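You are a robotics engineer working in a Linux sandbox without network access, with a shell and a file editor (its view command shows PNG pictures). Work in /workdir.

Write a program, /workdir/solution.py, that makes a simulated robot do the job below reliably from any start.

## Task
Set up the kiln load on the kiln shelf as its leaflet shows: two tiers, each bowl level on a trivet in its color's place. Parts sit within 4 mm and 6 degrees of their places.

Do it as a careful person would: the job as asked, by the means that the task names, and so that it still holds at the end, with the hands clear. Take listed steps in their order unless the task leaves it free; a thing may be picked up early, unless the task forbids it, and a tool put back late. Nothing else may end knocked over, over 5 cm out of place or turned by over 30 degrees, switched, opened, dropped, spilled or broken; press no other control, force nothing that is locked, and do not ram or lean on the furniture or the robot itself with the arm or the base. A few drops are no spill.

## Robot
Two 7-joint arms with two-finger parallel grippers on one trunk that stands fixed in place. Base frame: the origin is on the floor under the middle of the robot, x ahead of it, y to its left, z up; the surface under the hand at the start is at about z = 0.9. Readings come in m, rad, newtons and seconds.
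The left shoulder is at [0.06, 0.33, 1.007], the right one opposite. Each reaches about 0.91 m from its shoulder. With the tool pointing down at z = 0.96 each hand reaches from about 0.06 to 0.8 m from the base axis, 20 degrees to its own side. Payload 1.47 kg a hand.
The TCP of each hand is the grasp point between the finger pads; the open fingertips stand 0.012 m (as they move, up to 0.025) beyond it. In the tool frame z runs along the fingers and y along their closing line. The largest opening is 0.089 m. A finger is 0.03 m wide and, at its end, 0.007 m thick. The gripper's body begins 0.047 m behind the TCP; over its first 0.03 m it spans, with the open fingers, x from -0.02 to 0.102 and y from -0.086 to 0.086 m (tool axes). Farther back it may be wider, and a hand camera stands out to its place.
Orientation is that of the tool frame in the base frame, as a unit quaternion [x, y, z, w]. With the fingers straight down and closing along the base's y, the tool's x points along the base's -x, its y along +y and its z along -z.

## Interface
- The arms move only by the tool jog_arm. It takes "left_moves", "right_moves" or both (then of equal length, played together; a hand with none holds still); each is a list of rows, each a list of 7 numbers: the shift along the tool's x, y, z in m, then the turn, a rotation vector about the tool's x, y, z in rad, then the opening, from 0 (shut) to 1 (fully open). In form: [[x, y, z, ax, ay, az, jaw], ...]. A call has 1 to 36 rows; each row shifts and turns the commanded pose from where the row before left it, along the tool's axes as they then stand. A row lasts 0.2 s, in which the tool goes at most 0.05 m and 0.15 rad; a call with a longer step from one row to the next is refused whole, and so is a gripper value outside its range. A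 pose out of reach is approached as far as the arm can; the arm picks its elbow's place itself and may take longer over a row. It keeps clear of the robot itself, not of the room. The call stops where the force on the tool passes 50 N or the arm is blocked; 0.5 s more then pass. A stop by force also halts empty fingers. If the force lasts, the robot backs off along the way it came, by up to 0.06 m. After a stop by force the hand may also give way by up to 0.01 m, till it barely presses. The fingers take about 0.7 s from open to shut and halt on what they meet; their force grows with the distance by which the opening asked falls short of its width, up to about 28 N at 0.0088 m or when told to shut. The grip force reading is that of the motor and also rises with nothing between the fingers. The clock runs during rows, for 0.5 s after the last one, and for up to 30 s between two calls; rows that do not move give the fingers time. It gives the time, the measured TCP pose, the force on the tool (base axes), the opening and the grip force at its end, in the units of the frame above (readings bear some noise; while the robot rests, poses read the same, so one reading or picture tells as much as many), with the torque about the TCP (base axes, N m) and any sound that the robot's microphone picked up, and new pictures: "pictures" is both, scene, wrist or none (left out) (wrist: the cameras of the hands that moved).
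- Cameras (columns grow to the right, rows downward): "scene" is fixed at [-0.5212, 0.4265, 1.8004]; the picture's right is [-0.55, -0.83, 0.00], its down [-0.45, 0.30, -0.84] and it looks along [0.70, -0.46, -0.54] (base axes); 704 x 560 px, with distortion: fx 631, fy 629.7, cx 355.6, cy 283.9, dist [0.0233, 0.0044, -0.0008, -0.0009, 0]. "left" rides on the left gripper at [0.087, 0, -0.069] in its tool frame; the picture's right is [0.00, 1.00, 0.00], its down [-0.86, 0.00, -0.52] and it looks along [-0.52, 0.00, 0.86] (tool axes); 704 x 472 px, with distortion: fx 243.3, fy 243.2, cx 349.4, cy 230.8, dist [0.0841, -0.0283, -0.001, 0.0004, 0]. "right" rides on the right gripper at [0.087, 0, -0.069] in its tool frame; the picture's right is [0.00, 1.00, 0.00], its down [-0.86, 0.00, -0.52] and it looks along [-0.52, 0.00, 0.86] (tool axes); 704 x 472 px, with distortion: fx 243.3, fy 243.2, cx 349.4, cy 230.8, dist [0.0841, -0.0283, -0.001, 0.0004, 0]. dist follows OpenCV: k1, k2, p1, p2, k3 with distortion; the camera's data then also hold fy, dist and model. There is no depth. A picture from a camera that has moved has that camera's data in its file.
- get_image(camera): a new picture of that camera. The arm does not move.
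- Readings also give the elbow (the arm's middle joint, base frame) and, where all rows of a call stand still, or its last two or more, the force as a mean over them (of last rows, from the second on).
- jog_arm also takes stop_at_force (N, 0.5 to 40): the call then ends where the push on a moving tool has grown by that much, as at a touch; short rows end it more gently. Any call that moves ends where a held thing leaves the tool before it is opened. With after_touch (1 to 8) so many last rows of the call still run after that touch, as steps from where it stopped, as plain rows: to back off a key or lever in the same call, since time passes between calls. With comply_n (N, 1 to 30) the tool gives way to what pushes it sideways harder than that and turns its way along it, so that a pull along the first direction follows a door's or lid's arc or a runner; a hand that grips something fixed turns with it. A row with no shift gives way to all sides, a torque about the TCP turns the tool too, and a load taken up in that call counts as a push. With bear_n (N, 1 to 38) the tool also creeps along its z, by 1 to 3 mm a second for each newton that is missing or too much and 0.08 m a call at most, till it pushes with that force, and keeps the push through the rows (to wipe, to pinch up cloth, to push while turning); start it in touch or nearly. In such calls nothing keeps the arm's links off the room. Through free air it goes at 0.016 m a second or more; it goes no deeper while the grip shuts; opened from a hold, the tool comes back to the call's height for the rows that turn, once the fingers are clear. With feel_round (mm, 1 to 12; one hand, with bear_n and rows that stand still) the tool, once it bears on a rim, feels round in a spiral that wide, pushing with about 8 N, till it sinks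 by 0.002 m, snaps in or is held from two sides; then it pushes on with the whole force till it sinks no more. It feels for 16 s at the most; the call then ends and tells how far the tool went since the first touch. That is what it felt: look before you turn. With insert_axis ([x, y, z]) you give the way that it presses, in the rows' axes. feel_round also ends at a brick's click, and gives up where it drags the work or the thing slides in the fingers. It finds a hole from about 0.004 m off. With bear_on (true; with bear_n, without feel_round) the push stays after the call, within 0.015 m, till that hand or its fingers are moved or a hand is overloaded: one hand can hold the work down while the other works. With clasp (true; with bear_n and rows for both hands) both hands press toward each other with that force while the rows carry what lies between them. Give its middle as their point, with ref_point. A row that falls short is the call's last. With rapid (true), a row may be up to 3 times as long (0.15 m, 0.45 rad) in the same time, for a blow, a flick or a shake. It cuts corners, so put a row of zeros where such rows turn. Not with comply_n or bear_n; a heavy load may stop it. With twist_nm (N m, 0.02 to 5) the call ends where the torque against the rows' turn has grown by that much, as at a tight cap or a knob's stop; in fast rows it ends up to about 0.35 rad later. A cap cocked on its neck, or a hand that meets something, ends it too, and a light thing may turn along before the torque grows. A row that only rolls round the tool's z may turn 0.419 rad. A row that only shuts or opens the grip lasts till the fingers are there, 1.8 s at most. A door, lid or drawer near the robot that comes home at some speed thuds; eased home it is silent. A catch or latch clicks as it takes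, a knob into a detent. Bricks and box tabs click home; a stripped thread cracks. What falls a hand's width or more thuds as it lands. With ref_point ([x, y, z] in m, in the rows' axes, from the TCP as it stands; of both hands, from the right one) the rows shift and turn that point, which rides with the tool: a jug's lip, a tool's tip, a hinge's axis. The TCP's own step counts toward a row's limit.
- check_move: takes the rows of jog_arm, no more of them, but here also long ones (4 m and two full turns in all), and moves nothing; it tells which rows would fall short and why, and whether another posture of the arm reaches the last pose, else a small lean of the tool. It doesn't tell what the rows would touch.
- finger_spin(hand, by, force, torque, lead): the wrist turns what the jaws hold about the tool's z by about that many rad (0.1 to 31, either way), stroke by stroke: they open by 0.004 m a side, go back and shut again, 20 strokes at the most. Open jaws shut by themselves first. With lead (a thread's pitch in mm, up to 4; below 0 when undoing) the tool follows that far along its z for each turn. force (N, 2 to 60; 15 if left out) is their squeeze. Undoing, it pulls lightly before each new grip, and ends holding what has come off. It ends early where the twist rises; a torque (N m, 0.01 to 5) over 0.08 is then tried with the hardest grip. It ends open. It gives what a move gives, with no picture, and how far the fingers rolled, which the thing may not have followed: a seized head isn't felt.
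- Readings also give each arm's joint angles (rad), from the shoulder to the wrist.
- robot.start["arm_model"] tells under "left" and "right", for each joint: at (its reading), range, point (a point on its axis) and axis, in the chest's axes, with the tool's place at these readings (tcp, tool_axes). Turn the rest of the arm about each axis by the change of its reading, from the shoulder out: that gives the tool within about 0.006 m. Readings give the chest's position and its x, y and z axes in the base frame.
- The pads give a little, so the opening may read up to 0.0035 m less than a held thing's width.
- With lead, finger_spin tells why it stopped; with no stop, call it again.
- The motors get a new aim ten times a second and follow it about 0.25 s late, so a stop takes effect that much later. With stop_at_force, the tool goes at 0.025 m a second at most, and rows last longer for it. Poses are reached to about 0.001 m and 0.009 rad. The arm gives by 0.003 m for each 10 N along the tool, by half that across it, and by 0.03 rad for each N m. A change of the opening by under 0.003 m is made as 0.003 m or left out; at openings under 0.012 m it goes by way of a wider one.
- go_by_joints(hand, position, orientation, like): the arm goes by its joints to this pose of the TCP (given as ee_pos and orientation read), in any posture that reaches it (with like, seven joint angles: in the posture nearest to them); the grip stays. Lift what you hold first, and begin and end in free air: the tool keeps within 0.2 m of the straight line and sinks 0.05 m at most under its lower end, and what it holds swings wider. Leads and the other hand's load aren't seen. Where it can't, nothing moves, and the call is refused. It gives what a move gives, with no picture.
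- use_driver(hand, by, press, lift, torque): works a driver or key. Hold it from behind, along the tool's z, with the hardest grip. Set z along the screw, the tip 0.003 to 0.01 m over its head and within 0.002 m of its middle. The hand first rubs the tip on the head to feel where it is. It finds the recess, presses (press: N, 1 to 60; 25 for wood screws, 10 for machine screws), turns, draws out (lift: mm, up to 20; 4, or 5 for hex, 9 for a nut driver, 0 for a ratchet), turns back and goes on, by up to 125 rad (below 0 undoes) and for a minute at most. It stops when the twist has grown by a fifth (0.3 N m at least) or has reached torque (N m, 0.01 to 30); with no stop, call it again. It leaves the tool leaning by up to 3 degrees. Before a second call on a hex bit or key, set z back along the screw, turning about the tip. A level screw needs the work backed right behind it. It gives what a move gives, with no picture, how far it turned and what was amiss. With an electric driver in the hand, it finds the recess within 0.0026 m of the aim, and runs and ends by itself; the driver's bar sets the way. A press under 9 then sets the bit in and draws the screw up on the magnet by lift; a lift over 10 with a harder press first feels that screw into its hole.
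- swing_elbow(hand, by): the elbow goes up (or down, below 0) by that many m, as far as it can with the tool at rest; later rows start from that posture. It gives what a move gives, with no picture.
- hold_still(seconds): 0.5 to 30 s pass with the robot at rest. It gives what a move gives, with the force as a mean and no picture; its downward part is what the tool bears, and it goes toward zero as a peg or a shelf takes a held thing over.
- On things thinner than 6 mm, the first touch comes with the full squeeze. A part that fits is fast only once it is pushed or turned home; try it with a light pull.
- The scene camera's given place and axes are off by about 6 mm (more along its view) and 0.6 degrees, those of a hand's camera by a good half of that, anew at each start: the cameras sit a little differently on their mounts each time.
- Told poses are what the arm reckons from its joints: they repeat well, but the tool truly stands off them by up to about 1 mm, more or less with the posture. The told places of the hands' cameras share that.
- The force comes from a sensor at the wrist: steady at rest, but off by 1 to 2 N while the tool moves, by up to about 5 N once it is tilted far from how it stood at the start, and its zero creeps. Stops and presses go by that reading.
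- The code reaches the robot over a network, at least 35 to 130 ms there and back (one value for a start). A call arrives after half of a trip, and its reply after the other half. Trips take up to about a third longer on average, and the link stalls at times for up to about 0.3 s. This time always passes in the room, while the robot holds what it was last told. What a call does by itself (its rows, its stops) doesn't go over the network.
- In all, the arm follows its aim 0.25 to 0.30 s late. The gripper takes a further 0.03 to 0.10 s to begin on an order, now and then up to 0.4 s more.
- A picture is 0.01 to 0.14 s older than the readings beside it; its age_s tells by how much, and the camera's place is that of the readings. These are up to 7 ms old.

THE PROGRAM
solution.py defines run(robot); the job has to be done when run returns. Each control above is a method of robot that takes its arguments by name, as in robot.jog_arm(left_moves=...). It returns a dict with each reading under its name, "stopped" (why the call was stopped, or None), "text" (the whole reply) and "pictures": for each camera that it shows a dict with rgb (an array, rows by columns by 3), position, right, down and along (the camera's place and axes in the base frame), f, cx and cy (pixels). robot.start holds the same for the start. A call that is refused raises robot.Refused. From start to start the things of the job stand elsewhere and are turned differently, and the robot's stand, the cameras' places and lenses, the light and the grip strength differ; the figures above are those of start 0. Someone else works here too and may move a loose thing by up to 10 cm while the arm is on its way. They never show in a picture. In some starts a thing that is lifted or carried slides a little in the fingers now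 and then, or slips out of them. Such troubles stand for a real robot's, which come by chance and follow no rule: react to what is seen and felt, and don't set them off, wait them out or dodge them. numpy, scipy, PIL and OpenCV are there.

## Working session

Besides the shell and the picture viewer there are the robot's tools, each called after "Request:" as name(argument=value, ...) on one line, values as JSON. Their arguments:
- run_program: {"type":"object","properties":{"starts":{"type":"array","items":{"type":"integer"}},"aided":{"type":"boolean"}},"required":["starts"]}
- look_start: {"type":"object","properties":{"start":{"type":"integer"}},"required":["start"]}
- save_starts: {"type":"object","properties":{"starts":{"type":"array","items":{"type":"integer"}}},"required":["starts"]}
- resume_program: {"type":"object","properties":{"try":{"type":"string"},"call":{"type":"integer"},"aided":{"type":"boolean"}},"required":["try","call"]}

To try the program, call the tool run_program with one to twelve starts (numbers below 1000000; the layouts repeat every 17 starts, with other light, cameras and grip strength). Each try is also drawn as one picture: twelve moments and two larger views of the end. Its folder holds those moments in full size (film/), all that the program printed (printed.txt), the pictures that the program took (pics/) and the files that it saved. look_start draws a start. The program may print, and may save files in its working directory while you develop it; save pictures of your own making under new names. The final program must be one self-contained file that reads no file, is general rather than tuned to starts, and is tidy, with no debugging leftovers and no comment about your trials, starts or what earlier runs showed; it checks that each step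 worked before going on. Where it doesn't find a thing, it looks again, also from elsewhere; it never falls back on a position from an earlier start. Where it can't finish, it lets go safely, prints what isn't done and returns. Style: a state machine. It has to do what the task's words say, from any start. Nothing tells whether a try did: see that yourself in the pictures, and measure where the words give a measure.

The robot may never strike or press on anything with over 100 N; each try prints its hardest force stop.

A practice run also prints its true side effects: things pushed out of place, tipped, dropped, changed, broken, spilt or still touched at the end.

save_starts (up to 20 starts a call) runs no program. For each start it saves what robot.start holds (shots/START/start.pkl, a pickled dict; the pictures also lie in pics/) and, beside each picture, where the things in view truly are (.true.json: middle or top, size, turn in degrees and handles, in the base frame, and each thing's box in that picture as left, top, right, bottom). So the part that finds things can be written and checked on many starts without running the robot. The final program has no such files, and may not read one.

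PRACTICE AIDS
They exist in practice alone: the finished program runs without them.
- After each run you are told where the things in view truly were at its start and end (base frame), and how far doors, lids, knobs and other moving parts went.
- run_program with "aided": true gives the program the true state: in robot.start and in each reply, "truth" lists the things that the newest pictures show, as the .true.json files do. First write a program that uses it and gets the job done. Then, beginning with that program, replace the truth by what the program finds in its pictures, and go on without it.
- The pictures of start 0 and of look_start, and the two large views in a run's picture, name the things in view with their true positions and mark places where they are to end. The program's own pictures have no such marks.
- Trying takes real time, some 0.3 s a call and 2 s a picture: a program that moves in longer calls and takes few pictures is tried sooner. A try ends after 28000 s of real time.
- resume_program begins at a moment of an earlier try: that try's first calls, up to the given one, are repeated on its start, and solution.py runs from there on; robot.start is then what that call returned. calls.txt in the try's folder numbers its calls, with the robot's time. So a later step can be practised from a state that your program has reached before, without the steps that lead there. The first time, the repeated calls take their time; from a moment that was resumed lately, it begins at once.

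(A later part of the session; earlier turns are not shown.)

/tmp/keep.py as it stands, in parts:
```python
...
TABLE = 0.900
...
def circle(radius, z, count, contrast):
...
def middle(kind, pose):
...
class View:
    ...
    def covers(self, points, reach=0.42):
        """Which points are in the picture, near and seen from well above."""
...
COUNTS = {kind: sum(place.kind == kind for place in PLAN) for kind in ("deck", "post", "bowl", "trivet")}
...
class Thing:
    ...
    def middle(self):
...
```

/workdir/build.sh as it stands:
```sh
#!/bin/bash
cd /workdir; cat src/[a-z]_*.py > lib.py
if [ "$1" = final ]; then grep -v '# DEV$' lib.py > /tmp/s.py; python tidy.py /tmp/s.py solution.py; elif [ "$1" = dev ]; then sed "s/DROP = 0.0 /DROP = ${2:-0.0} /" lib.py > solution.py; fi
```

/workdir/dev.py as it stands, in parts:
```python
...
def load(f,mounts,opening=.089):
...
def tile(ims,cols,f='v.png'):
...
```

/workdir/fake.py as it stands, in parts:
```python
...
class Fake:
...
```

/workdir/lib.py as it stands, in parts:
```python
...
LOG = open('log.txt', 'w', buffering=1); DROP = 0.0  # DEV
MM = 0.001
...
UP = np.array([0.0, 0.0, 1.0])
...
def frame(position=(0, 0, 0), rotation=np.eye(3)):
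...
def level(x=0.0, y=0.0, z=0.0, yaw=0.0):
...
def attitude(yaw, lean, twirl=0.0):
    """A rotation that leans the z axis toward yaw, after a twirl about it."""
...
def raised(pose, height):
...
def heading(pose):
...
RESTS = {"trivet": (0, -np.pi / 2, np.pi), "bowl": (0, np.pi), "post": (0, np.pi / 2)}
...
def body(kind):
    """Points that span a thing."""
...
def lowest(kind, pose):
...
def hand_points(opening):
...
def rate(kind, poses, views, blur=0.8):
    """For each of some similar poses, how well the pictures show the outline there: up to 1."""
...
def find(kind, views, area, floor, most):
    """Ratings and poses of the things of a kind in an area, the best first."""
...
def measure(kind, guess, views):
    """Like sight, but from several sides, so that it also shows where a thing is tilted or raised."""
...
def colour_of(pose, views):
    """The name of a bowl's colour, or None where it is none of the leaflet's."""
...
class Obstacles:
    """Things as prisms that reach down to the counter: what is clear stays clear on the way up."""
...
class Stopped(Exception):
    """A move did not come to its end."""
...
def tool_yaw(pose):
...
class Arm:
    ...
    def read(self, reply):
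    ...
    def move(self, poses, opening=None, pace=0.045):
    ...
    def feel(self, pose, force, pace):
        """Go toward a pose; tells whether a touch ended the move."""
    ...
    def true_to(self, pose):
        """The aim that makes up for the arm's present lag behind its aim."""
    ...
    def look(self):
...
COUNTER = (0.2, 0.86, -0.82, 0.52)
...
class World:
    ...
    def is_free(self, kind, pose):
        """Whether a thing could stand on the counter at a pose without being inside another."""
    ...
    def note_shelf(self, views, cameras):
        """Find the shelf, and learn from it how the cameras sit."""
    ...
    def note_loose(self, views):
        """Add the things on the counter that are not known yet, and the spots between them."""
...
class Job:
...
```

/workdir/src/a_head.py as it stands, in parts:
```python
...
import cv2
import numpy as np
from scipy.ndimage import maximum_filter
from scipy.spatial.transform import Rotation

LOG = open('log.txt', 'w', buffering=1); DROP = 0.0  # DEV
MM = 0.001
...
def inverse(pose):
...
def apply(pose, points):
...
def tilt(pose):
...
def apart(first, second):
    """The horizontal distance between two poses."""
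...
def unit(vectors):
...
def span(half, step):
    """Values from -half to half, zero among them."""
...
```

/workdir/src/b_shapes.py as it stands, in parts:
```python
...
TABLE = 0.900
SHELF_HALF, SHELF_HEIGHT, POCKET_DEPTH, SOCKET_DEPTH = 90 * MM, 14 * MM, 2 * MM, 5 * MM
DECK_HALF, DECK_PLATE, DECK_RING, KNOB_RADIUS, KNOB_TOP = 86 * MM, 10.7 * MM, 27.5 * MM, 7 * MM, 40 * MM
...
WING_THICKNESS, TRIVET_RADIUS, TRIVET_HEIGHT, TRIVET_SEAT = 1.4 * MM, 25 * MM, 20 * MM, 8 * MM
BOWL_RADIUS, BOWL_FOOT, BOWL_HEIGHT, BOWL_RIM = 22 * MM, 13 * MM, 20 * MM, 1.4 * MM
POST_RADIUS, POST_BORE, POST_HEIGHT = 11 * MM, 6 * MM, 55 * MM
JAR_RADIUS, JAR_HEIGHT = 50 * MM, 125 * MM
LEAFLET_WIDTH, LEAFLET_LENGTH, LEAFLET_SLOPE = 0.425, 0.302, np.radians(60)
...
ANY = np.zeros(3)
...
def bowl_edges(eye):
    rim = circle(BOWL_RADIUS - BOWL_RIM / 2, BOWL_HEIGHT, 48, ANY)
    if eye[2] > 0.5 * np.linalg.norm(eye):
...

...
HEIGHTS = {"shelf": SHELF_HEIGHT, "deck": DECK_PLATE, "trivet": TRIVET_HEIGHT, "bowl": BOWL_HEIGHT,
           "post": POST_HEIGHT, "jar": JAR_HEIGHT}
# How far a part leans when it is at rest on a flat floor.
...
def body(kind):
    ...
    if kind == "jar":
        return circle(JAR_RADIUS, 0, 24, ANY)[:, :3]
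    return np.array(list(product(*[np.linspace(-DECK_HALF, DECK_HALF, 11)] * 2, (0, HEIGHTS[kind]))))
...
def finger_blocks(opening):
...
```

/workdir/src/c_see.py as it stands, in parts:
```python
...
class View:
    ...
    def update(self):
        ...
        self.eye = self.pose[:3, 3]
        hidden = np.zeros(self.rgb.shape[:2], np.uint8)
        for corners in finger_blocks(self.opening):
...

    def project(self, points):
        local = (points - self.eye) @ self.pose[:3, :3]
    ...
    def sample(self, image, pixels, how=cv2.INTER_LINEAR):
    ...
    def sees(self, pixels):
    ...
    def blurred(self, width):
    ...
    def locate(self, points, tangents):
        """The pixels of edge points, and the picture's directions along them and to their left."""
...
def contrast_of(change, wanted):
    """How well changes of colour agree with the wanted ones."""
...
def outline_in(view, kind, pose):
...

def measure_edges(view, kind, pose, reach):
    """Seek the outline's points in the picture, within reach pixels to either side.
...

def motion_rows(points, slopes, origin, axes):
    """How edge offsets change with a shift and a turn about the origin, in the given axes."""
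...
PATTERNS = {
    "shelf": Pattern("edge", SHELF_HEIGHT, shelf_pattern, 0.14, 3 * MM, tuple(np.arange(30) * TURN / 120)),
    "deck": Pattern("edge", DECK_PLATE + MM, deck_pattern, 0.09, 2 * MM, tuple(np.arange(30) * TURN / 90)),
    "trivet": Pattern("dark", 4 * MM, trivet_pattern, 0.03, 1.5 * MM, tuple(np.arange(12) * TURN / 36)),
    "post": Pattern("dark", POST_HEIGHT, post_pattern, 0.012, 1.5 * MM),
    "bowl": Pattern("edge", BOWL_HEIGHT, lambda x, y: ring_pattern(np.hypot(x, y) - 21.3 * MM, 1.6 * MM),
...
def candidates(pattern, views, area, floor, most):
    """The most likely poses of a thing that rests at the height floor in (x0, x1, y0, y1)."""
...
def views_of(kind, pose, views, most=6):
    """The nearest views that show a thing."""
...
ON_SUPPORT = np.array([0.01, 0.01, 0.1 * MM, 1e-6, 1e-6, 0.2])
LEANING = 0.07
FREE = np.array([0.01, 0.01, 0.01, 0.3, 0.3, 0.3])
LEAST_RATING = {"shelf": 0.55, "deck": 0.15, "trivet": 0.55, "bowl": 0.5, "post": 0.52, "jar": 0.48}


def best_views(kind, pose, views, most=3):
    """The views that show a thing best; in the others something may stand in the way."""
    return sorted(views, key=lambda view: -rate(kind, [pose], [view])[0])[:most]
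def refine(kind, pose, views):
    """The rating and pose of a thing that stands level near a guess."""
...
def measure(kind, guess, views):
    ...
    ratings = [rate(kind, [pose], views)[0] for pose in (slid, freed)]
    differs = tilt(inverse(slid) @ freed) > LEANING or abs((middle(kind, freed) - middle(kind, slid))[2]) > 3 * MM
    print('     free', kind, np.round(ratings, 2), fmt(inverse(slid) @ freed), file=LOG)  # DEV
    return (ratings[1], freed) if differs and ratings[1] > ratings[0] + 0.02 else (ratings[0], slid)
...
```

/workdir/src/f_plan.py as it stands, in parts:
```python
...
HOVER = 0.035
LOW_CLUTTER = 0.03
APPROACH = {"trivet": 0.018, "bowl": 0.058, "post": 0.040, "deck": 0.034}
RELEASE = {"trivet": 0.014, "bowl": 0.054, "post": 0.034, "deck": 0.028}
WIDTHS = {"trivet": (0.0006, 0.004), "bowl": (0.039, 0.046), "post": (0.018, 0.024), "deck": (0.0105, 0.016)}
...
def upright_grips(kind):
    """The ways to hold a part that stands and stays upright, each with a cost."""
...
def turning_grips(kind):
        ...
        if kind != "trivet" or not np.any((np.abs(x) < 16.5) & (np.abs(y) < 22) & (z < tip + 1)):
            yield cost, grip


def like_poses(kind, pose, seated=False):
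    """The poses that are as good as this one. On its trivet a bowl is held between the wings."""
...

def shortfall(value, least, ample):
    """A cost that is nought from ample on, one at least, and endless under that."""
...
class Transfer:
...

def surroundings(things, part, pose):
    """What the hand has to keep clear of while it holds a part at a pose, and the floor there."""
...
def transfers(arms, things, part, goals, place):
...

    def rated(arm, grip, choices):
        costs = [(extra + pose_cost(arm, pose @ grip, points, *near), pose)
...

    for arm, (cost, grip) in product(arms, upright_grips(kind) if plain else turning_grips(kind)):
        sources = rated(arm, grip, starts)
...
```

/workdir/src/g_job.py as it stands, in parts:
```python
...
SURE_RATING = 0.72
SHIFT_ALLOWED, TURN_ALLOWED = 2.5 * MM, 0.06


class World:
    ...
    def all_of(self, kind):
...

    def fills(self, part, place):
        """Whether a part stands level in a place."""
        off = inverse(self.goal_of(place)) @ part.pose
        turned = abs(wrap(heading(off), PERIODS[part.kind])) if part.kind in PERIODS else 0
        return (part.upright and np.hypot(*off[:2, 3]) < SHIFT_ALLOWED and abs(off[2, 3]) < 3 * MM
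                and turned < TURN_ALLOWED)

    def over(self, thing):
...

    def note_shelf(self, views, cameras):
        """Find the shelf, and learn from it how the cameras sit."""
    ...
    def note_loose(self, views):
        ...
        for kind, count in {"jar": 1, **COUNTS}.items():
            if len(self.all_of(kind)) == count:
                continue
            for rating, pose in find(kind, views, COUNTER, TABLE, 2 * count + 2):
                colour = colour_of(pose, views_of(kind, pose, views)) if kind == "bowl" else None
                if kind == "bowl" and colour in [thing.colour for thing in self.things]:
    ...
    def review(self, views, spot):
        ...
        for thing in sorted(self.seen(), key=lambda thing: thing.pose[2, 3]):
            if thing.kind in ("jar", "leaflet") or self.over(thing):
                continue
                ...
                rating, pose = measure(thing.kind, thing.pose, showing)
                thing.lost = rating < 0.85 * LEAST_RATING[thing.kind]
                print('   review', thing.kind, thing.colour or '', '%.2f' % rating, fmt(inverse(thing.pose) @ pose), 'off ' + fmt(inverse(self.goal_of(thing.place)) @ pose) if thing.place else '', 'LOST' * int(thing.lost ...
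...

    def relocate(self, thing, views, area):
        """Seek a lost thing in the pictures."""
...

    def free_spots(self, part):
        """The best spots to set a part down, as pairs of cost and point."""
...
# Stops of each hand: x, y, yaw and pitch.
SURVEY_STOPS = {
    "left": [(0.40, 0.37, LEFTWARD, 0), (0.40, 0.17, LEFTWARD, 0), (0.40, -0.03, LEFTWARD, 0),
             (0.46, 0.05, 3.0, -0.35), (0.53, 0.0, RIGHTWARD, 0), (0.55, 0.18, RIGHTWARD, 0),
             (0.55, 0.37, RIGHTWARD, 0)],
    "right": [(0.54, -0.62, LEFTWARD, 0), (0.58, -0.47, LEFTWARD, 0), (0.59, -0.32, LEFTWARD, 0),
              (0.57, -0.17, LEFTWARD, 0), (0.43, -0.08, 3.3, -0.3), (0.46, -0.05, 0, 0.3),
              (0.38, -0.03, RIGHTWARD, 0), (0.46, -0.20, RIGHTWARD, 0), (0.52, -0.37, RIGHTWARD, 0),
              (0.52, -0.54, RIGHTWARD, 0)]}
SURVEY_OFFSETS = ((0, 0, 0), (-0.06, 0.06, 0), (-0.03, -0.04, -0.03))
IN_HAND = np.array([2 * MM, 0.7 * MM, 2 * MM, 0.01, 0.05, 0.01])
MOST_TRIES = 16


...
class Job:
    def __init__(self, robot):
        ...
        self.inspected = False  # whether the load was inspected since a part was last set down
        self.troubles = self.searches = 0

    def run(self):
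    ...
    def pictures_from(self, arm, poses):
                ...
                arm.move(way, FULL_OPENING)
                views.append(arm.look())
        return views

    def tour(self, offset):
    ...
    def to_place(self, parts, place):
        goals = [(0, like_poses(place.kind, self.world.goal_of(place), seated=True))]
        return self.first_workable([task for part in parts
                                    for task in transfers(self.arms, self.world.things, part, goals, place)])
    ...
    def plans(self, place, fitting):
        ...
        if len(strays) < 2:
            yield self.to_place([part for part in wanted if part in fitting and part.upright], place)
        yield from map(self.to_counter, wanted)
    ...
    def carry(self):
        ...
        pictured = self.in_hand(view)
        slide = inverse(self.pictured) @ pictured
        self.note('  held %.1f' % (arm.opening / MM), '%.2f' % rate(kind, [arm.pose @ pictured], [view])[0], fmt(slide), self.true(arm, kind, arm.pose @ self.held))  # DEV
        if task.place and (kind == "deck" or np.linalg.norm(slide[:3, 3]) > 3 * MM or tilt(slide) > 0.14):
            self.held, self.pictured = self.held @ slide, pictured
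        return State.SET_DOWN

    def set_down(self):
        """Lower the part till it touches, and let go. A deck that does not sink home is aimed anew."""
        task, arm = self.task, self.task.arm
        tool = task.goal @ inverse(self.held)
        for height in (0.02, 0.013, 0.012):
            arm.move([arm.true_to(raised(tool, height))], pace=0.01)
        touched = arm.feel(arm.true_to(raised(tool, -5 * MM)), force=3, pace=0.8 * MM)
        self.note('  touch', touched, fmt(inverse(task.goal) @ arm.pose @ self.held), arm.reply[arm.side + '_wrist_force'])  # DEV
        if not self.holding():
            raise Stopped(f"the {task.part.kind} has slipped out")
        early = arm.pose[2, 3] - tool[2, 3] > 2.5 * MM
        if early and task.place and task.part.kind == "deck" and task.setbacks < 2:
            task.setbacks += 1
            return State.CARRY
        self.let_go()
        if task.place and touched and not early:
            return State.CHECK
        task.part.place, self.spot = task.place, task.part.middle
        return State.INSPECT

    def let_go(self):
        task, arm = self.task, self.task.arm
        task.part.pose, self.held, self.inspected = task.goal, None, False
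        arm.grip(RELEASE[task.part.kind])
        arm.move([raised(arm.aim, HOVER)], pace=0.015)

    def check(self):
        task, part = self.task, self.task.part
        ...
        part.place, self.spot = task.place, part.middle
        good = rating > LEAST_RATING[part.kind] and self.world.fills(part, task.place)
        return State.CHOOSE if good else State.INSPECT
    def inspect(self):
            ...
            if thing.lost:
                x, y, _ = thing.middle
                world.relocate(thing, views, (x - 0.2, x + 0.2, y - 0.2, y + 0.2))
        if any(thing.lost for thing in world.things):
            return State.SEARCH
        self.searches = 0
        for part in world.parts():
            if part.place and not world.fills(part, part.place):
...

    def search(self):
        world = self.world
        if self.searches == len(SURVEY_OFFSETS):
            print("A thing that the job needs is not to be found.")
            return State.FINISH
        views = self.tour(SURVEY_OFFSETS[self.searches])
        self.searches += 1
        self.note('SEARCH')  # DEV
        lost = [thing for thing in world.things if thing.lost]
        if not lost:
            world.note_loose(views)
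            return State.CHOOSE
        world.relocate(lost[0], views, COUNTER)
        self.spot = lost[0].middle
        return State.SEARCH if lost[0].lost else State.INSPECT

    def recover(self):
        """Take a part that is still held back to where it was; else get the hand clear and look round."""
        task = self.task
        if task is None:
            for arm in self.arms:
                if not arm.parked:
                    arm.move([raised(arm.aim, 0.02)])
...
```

```bash
cd /workdir && cp /tmp/keep.py solution.py && cat > t18.py <<'E'
from t15 import *
run='013_start13';P=pics(run);C=cams(run)
vs=[load(f,C) for t,f in P if t<65]
xs,ys=np.arange(.2,.86,.004),np.arange(-.82,.52,.004)
Pt=np.stack(np.broadcast_arrays(xs[:,None],ys,TABLE),-1)
c=sum(1*(v.covers(Pt,.38)) for v in vs)
o=cv2.applyColorMap(np.uint8(np.clip(c*36,0,255)),cv2.COLORMAP_JET);o=cv2.resize(o,None,fx=3,fy=3,interpolation=0)
W=pickle.load(open('worlds.pkl','rb'))
for w in W.values():
    for t in w.things:
        x,y=t.middle[:2];p=(int((y+.82)/.004*3),int((x-.2)/.004*3))
        if t.kind=='jar':cv2.circle(o,p,37,(255,255,255),1)
        elif t.kind in COUNTS:cv2.circle(o,p,3,(0,0,0) if t.kind=='trivet' else (255,255,255),-1)
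cv2.imwrite('v.png',o[::-1,::-1])
import re,collections
S=collections.defaultdict(list)
for f in glob.glob('runs/013_*/log.txt'):
    for l in open(f):
        m=re.match(r' +review (\w+) \w* ?(\d\.\d+)',l)
        if m:S[m[1]].append(float(m[2]))
for k,v in S.items():print(k,len(v),np.sort(v)[:40])
E
python t18.py; cat t7.py
```

```text
from dev import *
AREA=(.2,.86,-.82,.52)
kinds=sys.argv[1].split(',')
for n in map(int,sys.argv[2:]) if sys.argv[2:] else range(17):
  vs,sh=calsurvey(n);tr=truth(n)
  for k in kinds:
    t0=time.time();N={'trivet':7,'bowl':7,'post':4,'deck':1,'jar':1}[k]
    f=find(k,vs,AREA,.9,2*N+4)
    errs=[]
    for kk,_,T in tr:
        if kk==k:
            i=np.argmin([apart(T,p) for s,p in f]);errs.append((i,apart(T,f[i][1])*1e3,np.degrees(wrap(heading(T)-heading(f[i][1]),THIRD if k=='trivet' else TURN)) if k in('trivet','deck') else 0))
    e=np.array(errs) if errs else np.zeros((1,3))
    print(n,k,np.round([s for s,p in f[:N]],2),np.round([s for s,p in f[N:N+2]],2),'rank',int(e[:,0].max()),'err %.1f %.1f'%(e[:,1].max(),abs(e[:,2]).max()),'%.1fs'%(time.time()-t0), f[0][1][:2,3] if k=='jar' else '')Traceback (most recent call last):
  File "/workdir/t18.py", line 11, in <module>
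    x,y=t.middle[:2];p=(int((y+.82)/.004*3),int((x-.2)/.004*3))
        ^^^^^^^^
  File "/workdir/lib.py", line 814, in middle
    return middle(self.kind, self.pose)
  File "/workdir/lib.py", line 259, in middle
    return apply(pose, HEIGHTS[kind] / 2 * UP)
                       ~~~~~~~^^^^^^
KeyError: 'leaflet'
```

View /workdir/v.png

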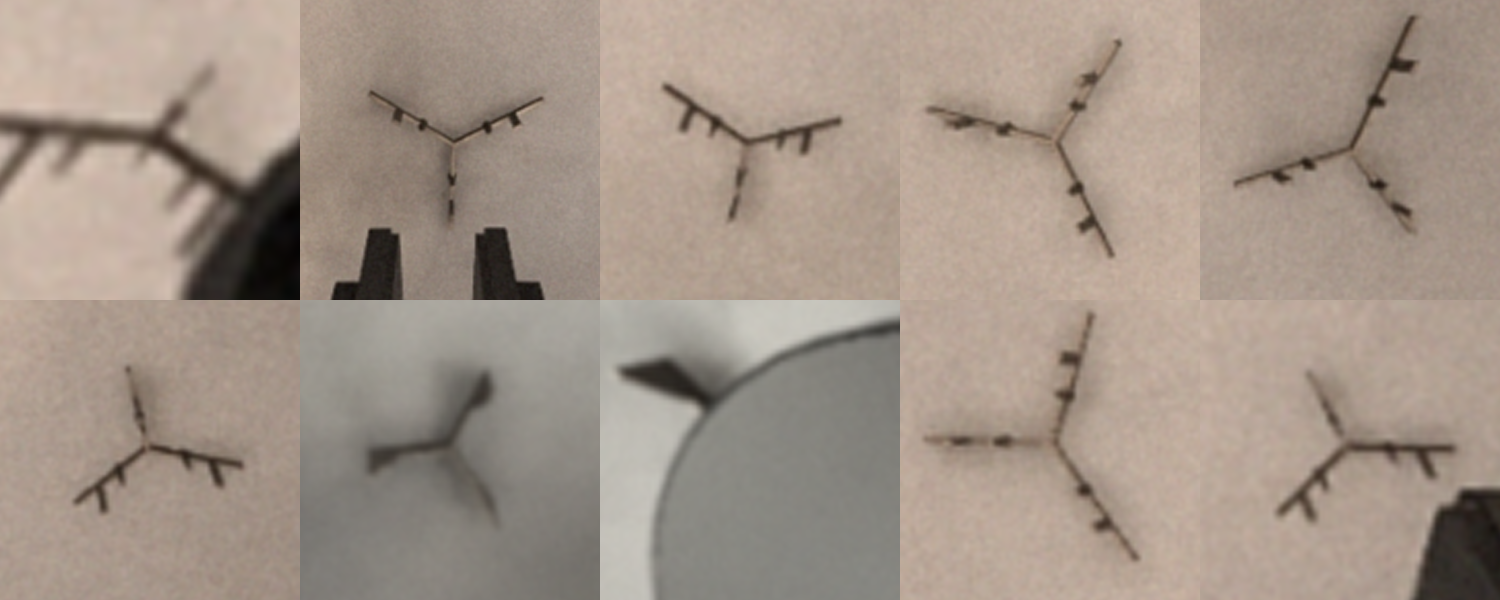

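```bash
cd /workdir && python - <<'E'
s=open('src/b_shapes.py').read()
s=s.replace('''"post": POST_HEIGHT, "jar": JAR_HEIGHT}''','''"post": POST_HEIGHT, "jar": JAR_HEIGHT, "leaflet": LEAFLET_LENGTH * np.sin(LEAFLET_SLOPE)}''')
s=s.replace("90 * MM, 14 * MM, 2 * MM, 5 * MM","90 * MM, 14 * MM, 3 * MM, 5 * MM")
open('src/b_shapes.py','w').write(s)
E
./build.sh; python t18.py
```

```text
trivet 40 [0.1  0.34 0.48 0.73 0.73 0.79 0.8  0.82 0.82 0.83 0.83 0.84 0.85 0.85 0.85 0.85 0.85 0.86 0.87 0.87 0.88 0.89 0.89 0.89 0.89 0.89 0.89 0.9  0.9  0.9  0.9  0.9  0.91 0.91 0.91 0.91 0.91 0.91 0.92
 0.93]
shelf 15 [0.75 0.75 0.77 0.77 0.77 0.78 0.78 0.81 0.81 0.83 0.87 0.9  0.91 0.93 0.93]
post 68 [0.24 0.35 0.36 0.46 0.46 0.47 0.47 0.47 0.48 0.48 0.48 0.48 0.49 0.49 0.49 0.49 0.49 0.5  0.54 0.57 0.76 0.77 0.77 0.77 0.77 0.78 0.78 0.78 0.78 0.78 0.78 0.78 0.78 0.78 0.79 0.79 0.79 0.79 0.79
 0.8 ]
bowl 95 [0.71 0.74 0.74 0.75 0.76 0.76 0.76 0.76 0.77 0.77 0.77 0.78 0.78 0.78 0.78 0.79 0.79 0.79 0.79 0.8  0.8  0.8  0.8  0.8  0.81 0.81 0.81 0.81 0.81 0.81 0.81 0.81 0.81 0.81 0.82 0.82 0.82 0.82 0.82
 0.82]
deck 11 [0.47 0.5  0.57 0.57 0.57 0.58 0.59 0.59 0.6  0.71 0.73]
```

View /workdir/v.png

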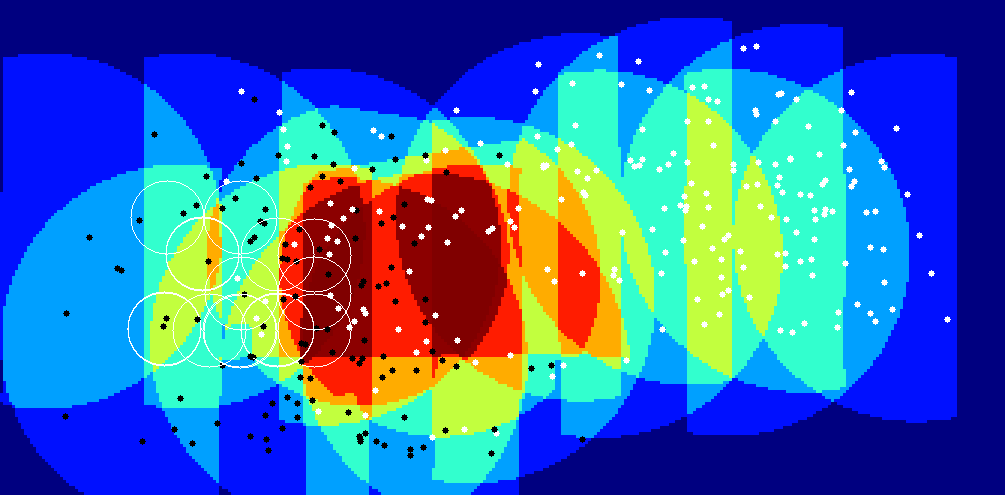

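```bash
cd /workdir && cat > ed.py <<'E'
def sub(f,*pairs):
    s=open('src/'+f).read()
    for a,b in zip(pairs[::2],pairs[1::2]):
        assert s.count(a)==1,(f,s.count(a),a)
        s=s.replace(a,b)
    open('src/'+f,'w').write(s)
def between(f,a,b,new):
    s=open('src/'+f).read();assert s.count(a)==1,(f,a,s.count(a));i=s.index(a);j=s.index(b,i+1)
    open('src/'+f,'w').write(s[:i]+new+s[j:])
E
python - <<'E'
from ed import *
sub('a_head.py','from scipy.spatial.transform import Rotation\n','from scipy.spatial.transform import Rotation\nfrom scipy.special import ndtr\n',
 'import numpy as np\n','import numpy as np\nfrom numpy.lib.stride_tricks import sliding_window_view\n')
sub('b_shapes.py','22 * MM, 13 * MM, 20 * MM, 1.4 * MM','22 * MM, 13 * MM, 20 * MM, 2 * MM',
 'rim = circle(BOWL_RADIUS - BOWL_RIM / 2, BOWL_HEIGHT, 48, ANY)','rim = circle(BOWL_RADIUS - 0.7 * MM, BOWL_HEIGHT, 48, ANY)')
between('c_see.py','def measure_edges(','def motion_rows(','''def band_strength(profiles, widths, half):
    """How well a band of its own colour between two others explains each stretch of the profiles."""
    window = span(half, 0.5)
    stretches = sliding_window_view(profiles, len(window), axis=1)
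    stretches = stretches - stretches.mean(-1, keepdims=True)
    first, second = (ndtr((window + side * widths[:, None] / 2) / 0.9) for side in (1, -1))
    shapes = unit(np.stack([first + second - 1, first - second - (first - second).mean(1, keepdims=True)]))
    explained = (np.einsum("nocw,snw->nocs", stretches, shapes) ** 2).sum((2, 3))
    return (explained / (stretches ** 2 + 1).sum((2, 3))) ** 4


def measure_edges(view, kind, pose, reach):
    """Seek the outline's points in the picture, within reach pixels to either side.

    Gives the points found, how far in pixels each lies off, and how that changes as the point moves.
    """
    edges = outline_in(view, kind, pose)
    if len(edges) == 0:
        return np.zeros((0, 3)), np.zeros(0), np.zeros((0, 3))
    points = apply(pose, edges[:, :3])
    pixels, along, left = view.locate(points, edges[:, 3:6] @ pose[:3, :3].T)
    slopes = np.stack([((view.project(points + 1e-4 * axis) - pixels) * left).sum(1) / 1e-4
                       for axis in np.eye(3)], 1)
    offsets = span(reach + 1, 0.5)

    def profiles(extra):
        across = pixels[:, None] + span(offsets[-1] + extra, 0.5)[:, None] * left[:, None]
        return sum(view.sample(view.blurred(0.6), across + slide * along[:, None], cv2.INTER_CUBIC)
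                   for slide in (-0.6, 0.6)) / 2

    profile = profiles(0.5)
    change = (profile[:, 2:] - profile[:, :-2]) / (profile.mean((1, 2), keepdims=True) + 10)
    strength = contrast_of(change, edges[:, None, 6:])
    if kind == "bowl":
        widths = np.minimum(BOWL_RIM * np.linalg.norm(slopes, axis=1), 12)
        half = round(widths.mean() + 5) / 2
        strength = np.where(edges[:, 2:3] == BOWL_HEIGHT, band_strength(profiles(half), widths, half), strength)
    best = 1 + np.argmax((strength * np.exp(-0.5 * (offsets / (reach + 1)) ** 2))[:, 1:-1], 1)
    before, peak, after = (strength[np.arange(len(best)), best + shift] for shift in (-1, 0, 1))
    fraction = np.clip(0.5 * (before - after) / np.minimum(before - 2 * peak + after, -1e-9), -1, 1)
    off = offsets[best] + 0.5 * fraction
    found = (peak > 0.02) & view.sees(pixels) & view.sees(pixels + off[:, None] * left)
    return points[found], off[found], slopes[found]


''')
between('c_see.py','        hidden = np.zeros(self.rgb.shape[:2], np.uint8)','    def project(','''        self.free = np.zeros(self.rgb.shape[:2], np.uint8)
        self.free[3:int(0.84 * len(self.free)), 3:-3] = 1
        for corners in finger_blocks(self.opening):
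            self.hide(apply(self.tool, corners))

    def hide(self, points):
        """Leave out the part of the picture that a convex thing with these points covers."""
        ahead = points[(points - self.eye) @ self.pose[:3, 2] > 0.01]
        if len(ahead) > 2:
            hull = cv2.convexHull(self.project(ahead).round().astype(np.int32))
            cv2.fillConvexPoly(self.free, hull, 0)
            cv2.polylines(self.free, [hull], True, 0, 5)

''')
sub('b_shapes.py','return circle(JAR_RADIUS, 0, 24, ANY)[:, :3]','return np.vstack([circle(JAR_RADIUS, z, 24, ANY)[:, :3] for z in np.linspace(0, JAR_HEIGHT, 4)])')
sub('c_see.py','''LEANING = 0.07
FREE = np.array([0.01, 0.01, 0.01, 0.3, 0.3, 0.3])
LEAST_RATING = {"shelf": 0.55, "deck": 0.15, "trivet": 0.55, "bowl": 0.5, "post": 0.52, "jar": 0.48}
''','''FREE = np.array([0.01, 0.01, 0.01, 0.3, 0.3, 0.3])
LEANING = 0.05
# The ratings from which a thing counts as seen: in pictures from afar, and from close round it.
LEAST_RATING = {"shelf": 0.55, "deck": 0.15, "trivet": 0.7, "bowl": 0.5, "post": 0.52, "jar": 0.48}
CLOSE_RATING = {"shelf": 0.5, "deck": 0.2, "trivet": 0.66, "bowl": 0.62, "post": 0.62}
''',
'''    differs = tilt(inverse(slid) @ freed) > LEANING or abs((middle(kind, freed) - middle(kind, slid))[2]) > 3 * MM
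''','''    differs = (tilt(inverse(slid) @ freed) > LEANING * (1.8 if kind == "bowl" else 1)
               or abs((middle(kind, freed) - middle(kind, slid))[2]) > 3 * MM)
''')
E
./build.sh; python - <<'E'
from t17 import *
ev('new',old)
E
cat > t19.py <<'E'
from t15 import *
from fake import Fake
import collections
# survey ratings on all recorded surveys
S=collections.defaultdict(list)
for run in sorted(os.listdir('runs')):
    if run[:3] not in sys.argv[1].split(','):continue
    f=[x for x in ('runs/%s/log.txt'%run,'runs/%s/printed.txt'%run) if os.path.exists(x)][0]
    t=float([x for x in open(f) if ' things ' in x][0].split()[0])
    job=Job(Fake(0));C=[a.camera for a in job.arms]
    vs=[load(f,C) for tt,f in pics(run) if tt<t+.6];w=job.world
    assert w.note_shelf(vs,C);w.note_loose(vs)
    out=[]
    for k,n in COUNTS.items():
        r=[]
        for g in candidates(PATTERNS[k],vs,COUNTER,TABLE,2*n+2):
            sh=views_of(k,g,vs)
            if sh:
                a,p=refine(k,g,sh)
                if all(apart(p,q)>.012 for _,q in r):r.append((a,p))
        r=sorted((x[0] for x in r),reverse=True)+[0];out.append('%s %.2f|%.2f'%(k,r[n-1],r[n]))
    print(run,len(vs),len(w.things),*out,flush=True)
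E
```

```text
new                          tilt med 1.2 p90 2.3 max 3.5 | z -0.29 sd 0.60 max 1.6 | single 0.18 sd 0.47, 0.10 sd 0.35| res 0.25
```

```bash
cd /workdir && python - <<'E'
from ed import *
# ---- planning
between('f_plan.py','def like_poses(','def shortfall(','''def like_poses(kind, pose, seat=None):
    """The poses that are as good as this one. On a trivet, its seat, a bowl is held between the wings."""
    if kind == "bowl" and seat is not None:
        return [pose @ level(yaw=heading(inverse(pose) @ seat) + yaw) for yaw in THREE_WAYS]
    poses = [pose]
    if kind in ("bowl", "post") and np.sin(tilt(pose)) > LEANING:
        poses = [frame(pose[:3, 3], attitude(np.arctan2(pose[1, 2], pose[0, 2]), tilt(pose)))]
    if kind == "post" and tilt(pose) > 1:
        poses.append(poses[0] @ frame(POST_HEIGHT * UP, attitude(0, np.pi)))
    yaws = {"deck": [0], "trivet": THREE_WAYS}.get(kind, ALL_ROUND)
    return [each @ level(yaw=yaw) for each in poses for yaw in yaws]


''')
between('f_plan.py','def surroundings(','    def rated(','''def seat_of(things, kind, pose):
    """The pose of the trivet that a bowl sits on, else None."""
    return next((thing.pose for thing in things if kind == "bowl" and tilt(pose) < NEARLY_UPRIGHT
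                 and thing.kind == "trivet" and np.linalg.norm(thing.middle - pose[:3, 3]) < 10 * MM), None)


def surroundings(things, part, pose):
    """What the hand has to keep clear of while it holds a part at a pose, and the floor there."""
    floor, seat = lowest(part.kind, pose), seat_of(things, part.kind, pose)
    others = [thing for thing in things if thing is not part and thing.pose is not seat]
    return Obstacles(others, above=floor + 6 * MM), floor


def transfers(arms, things, part, goals, place):
    """The ways to bring a part with one grasp to one of the goals, which are pairs of cost and poses."""
    kind, seat = part.kind, seat_of(things, part.kind, part.pose)
    to_upright = all(tilt(poses[0]) < LEANING for _, poses in goals)
    grips = list(upright_grips(kind)) if to_upright and tilt(part.pose) < NEARLY_UPRIGHT else []
    if place is None and seat is None and kind in RESTS and not (part.upright and to_upright):
        grips += turning_grips(kind)
    points = np.vstack([hand_points(APPROACH[kind]), *finger_blocks(WIDTHS[kind][1])])
    starts = [(0, like_poses(kind, part.pose, seat), surroundings(things, part, part.pose))]
    ends = [(cost, poses, surroundings(things, part, poses[0])) for cost, poses in goals]

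''')
sub('f_plan.py','product(arms, upright_grips(kind) if plain else turning_grips(kind))','product(arms, grips)',
 'LOW_CLUTTER = 0.03\n','LOW_CLUTTER = 0.03\nNEARLY_UPRIGHT = 0.35\n',
 '            yield cost, grip\n','            yield 1 + cost, grip\n')
# ---- world
sub('g_job.py','SHIFT_ALLOWED, TURN_ALLOWED = 2.5 * MM, 0.06\n','SHIFT_ALLOWED, TURN_ALLOWED = 3 * MM, 0.07\n',
'''    def fills(self, part, place):
        """Whether a part stands level in a place."""''','''    def fills(self, part, place, share=1.0):
        """Whether a part stands level in a place, within a share of the error that is allowed."""''',
'''        return (part.upright and np.hypot(*off[:2, 3]) < SHIFT_ALLOWED and abs(off[2, 3]) < 3 * MM
                and turned < TURN_ALLOWED)''','''        return (part.upright and np.hypot(*off[:2, 3]) < share * SHIFT_ALLOWED and abs(off[2, 3]) < SHIFT_ALLOWED
                and turned < share * TURN_ALLOWED)''',
'''            if len(self.all_of(kind)) == count:
                continue
''','''            if len(self.all_of(kind)) == count:
                continue
            self.hide_jar(views)
''',
'''    def note_shelf(self''','''    def hide_jar(self, views):
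        for jar, view in product(self.all_of("jar"), views):
            view.hide(apply(jar.pose, body("jar")))

    def note_shelf(self''',
'thing.lost = rating < 0.85 * LEAST_RATING[thing.kind]','thing.lost = rating < CLOSE_RATING[thing.kind]',
'            if thing.kind in ("jar", "leaflet") or self.over(thing):','            if thing.kind not in CLOSE_RATING or self.over(thing):',
'                views.append(arm.look())\n','                views.append(arm.look())\n        self.world.hide_jar(views)\n')
between('g_job.py','    def relocate(','    def free_spots(','''    def guesses(self, thing, views, area):
        """Ratings and possible poses for a lost thing, the best first."""
        possible, penalty = [], 0.0
        for found in self.sightings(thing, views, area):
            for rating, pose in found: print('     hyp', thing.kind, '%.2f' % rating, np.round(middle(thing.kind, pose), 3), 'tilt %.0f' % np.degrees(tilt(pose)), self.could_be(thing, pose, views), file=LOG) if rating > .5 else 0  # DEV
            possible += [(rating - penalty, pose) for rating, pose in found
                         if rating > 0.75 * CLOSE_RATING[thing.kind] and self.could_be(thing, pose, views)]
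            if any(rating > SURE_RATING for rating, _ in possible):
                break
            penalty = 0.04
        return sorted(possible, key=lambda each: -each[0])

    def relocate(self, thing, views, spot):
        """Seek a lost thing in pictures from close round a spot."""
        guesses = self.guesses(thing, views, (spot[0] - 0.2, spot[0] + 0.2, spot[1] - 0.2, spot[1] + 0.2))
        if guesses and guesses[0][0] > CLOSE_RATING[thing.kind]:
            _, pose = measure(thing.kind, guesses[0][1], views_of(thing.kind, guesses[0][1], views))
            if thing.kind == "post" and pose[2, 2] < 0:
                pose = pose @ frame(POST_HEIGHT * UP, attitude(0, np.pi))
            print('   found', thing.kind, thing.colour or '', '%.2f' % guesses[0][0], np.round(middle(thing.kind, pose), 3), 'tilt %.0f' % np.degrees(tilt(pose)), 'from', np.round(thing.middle, 3), file=LOG)  # DEV
            thing.lost = False
            self.shift(thing, pose)

''')
# ---- job
between('g_job.py','SURVEY_STOPS = {','SURVEY_OFFSETS','''SURVEY_STOPS = {
    "left": [(0.55, 0.30, LEFTWARD, 0), (0.40, 0.37, LEFTWARD, 0), (0.40, 0.17, LEFTWARD, 0),
             (0.40, -0.03, LEFTWARD, 0), (0.46, 0.05, 3.0, -0.35), (0.53, 0.0, RIGHTWARD, 0),
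             (0.55, 0.18, RIGHTWARD, 0), (0.55, 0.37, RIGHTWARD, 0), (0.31, 0.13, RIGHTWARD, 0),
             (0.30, 0.33, RIGHTWARD, 0)],
    "right": [(0.48, -0.72, LEFTWARD, 0), (0.54, -0.62, LEFTWARD, 0), (0.58, -0.47, LEFTWARD, 0),
              (0.59, -0.32, LEFTWARD, 0), (0.57, -0.17, LEFTWARD, 0), (0.43, -0.08, 3.3, -0.3),
              (0.46, -0.05, 0, 0.3), (0.38, -0.03, RIGHTWARD, 0), (0.46, -0.20, RIGHTWARD, 0),
              (0.52, -0.37, RIGHTWARD, 0), (0.52, -0.54, RIGHTWARD, 0)]}
''')
sub('g_job.py','MOST_TRIES = 16\n','''# Where to feel for a hole that a part has missed, along and across the fingers' pads.
PROBES = MM * np.array([(0, 0), (1.4, 0), (-1.4, 0), (0.7, 1.2), (-0.7, -1.2), (0.7, -1.2), (-0.7, 1.2), (3, 0), (-3, 0)])
MOST_TRIES = 16
''',
'''        self.troubles = self.searches = 0
''','''        self.leads = []         # the spots still to inspect for a lost thing
        self.ruled_out = []     # the spots that were inspected for it in vain
        self.troubles = self.searches = 0
''',
'''        goals = [(0, like_poses(place.kind, self.world.goal_of(place), seated=True))]
''','''        goal = self.world.goal_of(place)
        goals = [(0, like_poses(place.kind, goal, seat=goal))]
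''',
'if part in fitting and part.upright], place)','if part in fitting], place)',
'''        slide = inverse(self.pictured) @ pictured
''','''        slide = pictured @ inverse(self.pictured)
''',
'''        if task.place and (kind == "deck" or np.linalg.norm(slide[:3, 3]) > 3 * MM or tilt(slide) > 0.14):
            self.held, self.pictured = self.held @ slide, pictured
''','''        if kind == "deck" or np.linalg.norm(slide[:3, 3]) > 2.5 * MM or tilt(slide) > 0.12:
            self.note('  SLID') if kind != 'deck' else 0  # DEV
            self.held, self.pictured = slide @ self.held, pictured
''',
'good = rating > LEAST_RATING[part.kind] and self.world.fills(part, task.place)','good = rating > 0.9 * LEAST_RATING[part.kind] and self.world.fills(part, task.place, share=0.8)',
'''                x, y, _ = thing.middle
                world.relocate(thing, views, (x - 0.2, x + 0.2, y - 0.2, y + 0.2))
        if any(thing.lost for thing in world.things):
            return State.SEARCH
        self.searches = 0
''','''                world.relocate(thing, views, spot)
        if any(thing.lost for thing in world.things):
            self.ruled_out.append(spot)
            return State.SEARCH
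        self.searches, self.leads, self.ruled_out = 0, [], []
''')
between('g_job.py','    def set_down(','    def let_go(','''    def set_down(self):
        """Lower the part till it touches, and let go. A post or the deck first has to sink home."""
        task, arm, kind = self.task, self.task.arm, self.task.part.kind
        has_hole = task.place and kind in ("post", "deck")
        for probe in PROBES if has_hole else PROBES[:1]:
            tool = task.goal @ inverse(self.held)
            tool[:2, 3] += level(yaw=tool_yaw(tool))[:2, :2] @ probe
            if probe.any():
                arm.move([raised(arm.aim, 4 * MM)])
            for height in (0.012, 0.012) if probe.any() else (0.02, 0.013, 0.012):
                arm.move([arm.true_to(raised(tool, height))], pace=0.01)
            touched = arm.feel(arm.true_to(raised(tool, -5 * MM)), force=3, pace=0.8 * MM)
            self.note('  touch', touched, fmt(inverse(task.goal) @ arm.pose @ self.held), arm.reply[arm.side + '_wrist_force'], self.true(arm, kind, task.goal))  # DEV
            if not self.holding():
                raise Stopped(f"the {kind} has slipped out")
            home = touched and arm.pose[2, 3] - tool[2, 3] < 2 * MM
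            if home:
                break
        if has_hole and not home:
            raise Stopped(f"the {kind} does not sink home")
        self.let_go()
        if task.place and home:
            return State.CHECK
        task.part.place, self.spot = task.place, task.part.middle
        return State.INSPECT

''')
between('g_job.py','    def search(','    def recover(','''    def search(self):
        world = self.world
        if self.leads:
            self.spot = self.leads.pop(0)
            return State.INSPECT
        if self.searches == len(SURVEY_OFFSETS):
            print("A thing that the job needs is not to be found.")
            return State.FINISH
        views = self.tour(SURVEY_OFFSETS[self.searches])
        self.searches += 1
        self.note('SEARCH')  # DEV
        lost = next((thing for thing in world.things if thing.lost), None)
        if lost is None:
            world.note_loose(views)
            return State.CHOOSE
        for _, pose in world.guesses(lost, views, COUNTER):
            spot = middle(lost.kind, pose)
            if len(self.leads) < 2 and all(np.linalg.norm(spot - other) > 0.04 for other in self.ruled_out + self.leads):
                self.leads.append(spot)
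        return State.SEARCH

''')
E
./build.sh && python t19.py 012,013
```

```text
012_start0 17 22 deck 0.57|0.35 post 0.78|0.52 bowl 0.66|0.57 trivet 0.86|0.48
012_start1 17 22 deck 0.57|0.05 post 0.73|0.39 bowl 0.73|0.48 trivet 0.85|0.50
012_start2 17 22 deck 0.49|0.06 post 0.83|0.41 bowl 0.51|0.48 trivet 0.83|0.34
012_start3 17 22 deck 0.63|0.06 post 0.81|0.50 bowl 0.66|0.60 trivet 0.84|0.34
012_start4 17 21 deck 0.69|0.44 post 0.79|0.44 bowl 0.58|0.58 trivet 0.76|0.54
012_start5 17 22 deck 0.75|0.49 post 0.83|0.48 bowl 0.71|0.48 trivet 0.74|0.56
012_start6 17 22 deck 0.60|0.05 post 0.81|0.43 bowl 0.66|0.58 trivet 0.78|0.38
012_start7 17 22 deck 0.57|0.06 post 0.78|0.44 bowl 0.71|0.49 trivet 0.85|0.47
013_start10 17 22 deck 0.77|0.50 post 0.72|0.44 bowl 0.60|0.51 trivet 0.75|0.56
013_start13 17 21 deck 0.72|0.46 post 0.79|0.50 bowl 0.72|0.50 trivet 0.66|0.64
013_start15 17 22 deck 0.68|0.06 post 0.81|0.49 bowl 0.63|0.52 trivet 0.79|0.51
013_start2 17 22 deck 0.49|0.06 post 0.82|0.39 bowl 0.50|0.46 trivet 0.83|0.34
```

```bash
cd /workdir && cat > t18.py <<'E'
from t15 import *
from fake import Fake
ims=[]
for run in ['012_start4','013_start2','013_start10','013_start13']:
    f=[x for x in ('runs/%s/log.txt'%run,'runs/%s/printed.txt'%run) if os.path.exists(x)][0]
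    t=float([x for x in open(f) if ' things ' in x][0].split()[0])
    job=Job(Fake(0));C=[a.camera for a in job.arms]
    vs=[load(f,C) for tt,f in pics(run) if tt<t+.6];w=job.world
    assert w.note_shelf(vs,C);w.note_loose(vs)
    print(run,[t.colour for t in w.all_of('bowl')],len(w.all_of('trivet')))
    for r,p in find('bowl',vs,COUNTER,TABLE,16):
        sh=views_of('bowl',p,vs)
        if r<.67:
            print('  %.2f'%r,p[:2,3],len(sh),colour_of(p,sh),w.is_free('bowl',p),[round(rate('bowl',[p],[v])[0],2) for v in sh]);ims+=[crop(v,p[:3,3]+[0,0,.01],.04,200)[0] for v in (sh*2)[:2]]
tile(ims,8)
E
python t18.py
```

```text
012_start4 ['red', 'purple', 'orange', 'yellow', 'blue', 'green', 'white'] 6
  0.58 [ 0.2499 -0.0246] 5 white False [np.float64(0.46), np.float64(0.44), np.float64(0.51), np.float64(0.55), np.float64(0.5)]
  0.58 [ 0.5448 -0.4518] 5 white True [np.float64(0.38), np.float64(0.45), np.float64(0.5), np.float64(0.52), np.float64(0.52)]
  0.55 [ 0.3119 -0.2728] 4 orange True [np.float64(0.49), np.float64(0.46), np.float64(0.47), np.float64(0.5)]
013_start2 ['orange', 'green', 'yellow', 'red', 'blue', 'purple', 'white'] 7
  0.50 [ 0.5454 -0.7062] 2 white False [np.float64(0.39), np.float64(0.53)]
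013_start10 ['orange', 'red', 'blue', 'purple', 'yellow', 'green', 'white'] 7
  0.60 [ 0.6156 -0.4008] 4 white False [np.float64(0.42), np.float64(0.6), np.float64(0.47), np.float64(0.53)]
  0.51 [0.7993 0.0903] 2 white False [np.float64(0.54), np.float64(0.38)]
013_start13 ['red', 'green', 'orange', 'purple', 'yellow', 'blue', 'white'] 6
  0.50 [ 0.361  -0.2732] 5 None True [np.float64(0.43), np.float64(0.44), np.float64(0.41), np.float64(0.47), np.float64(0.36)]
```

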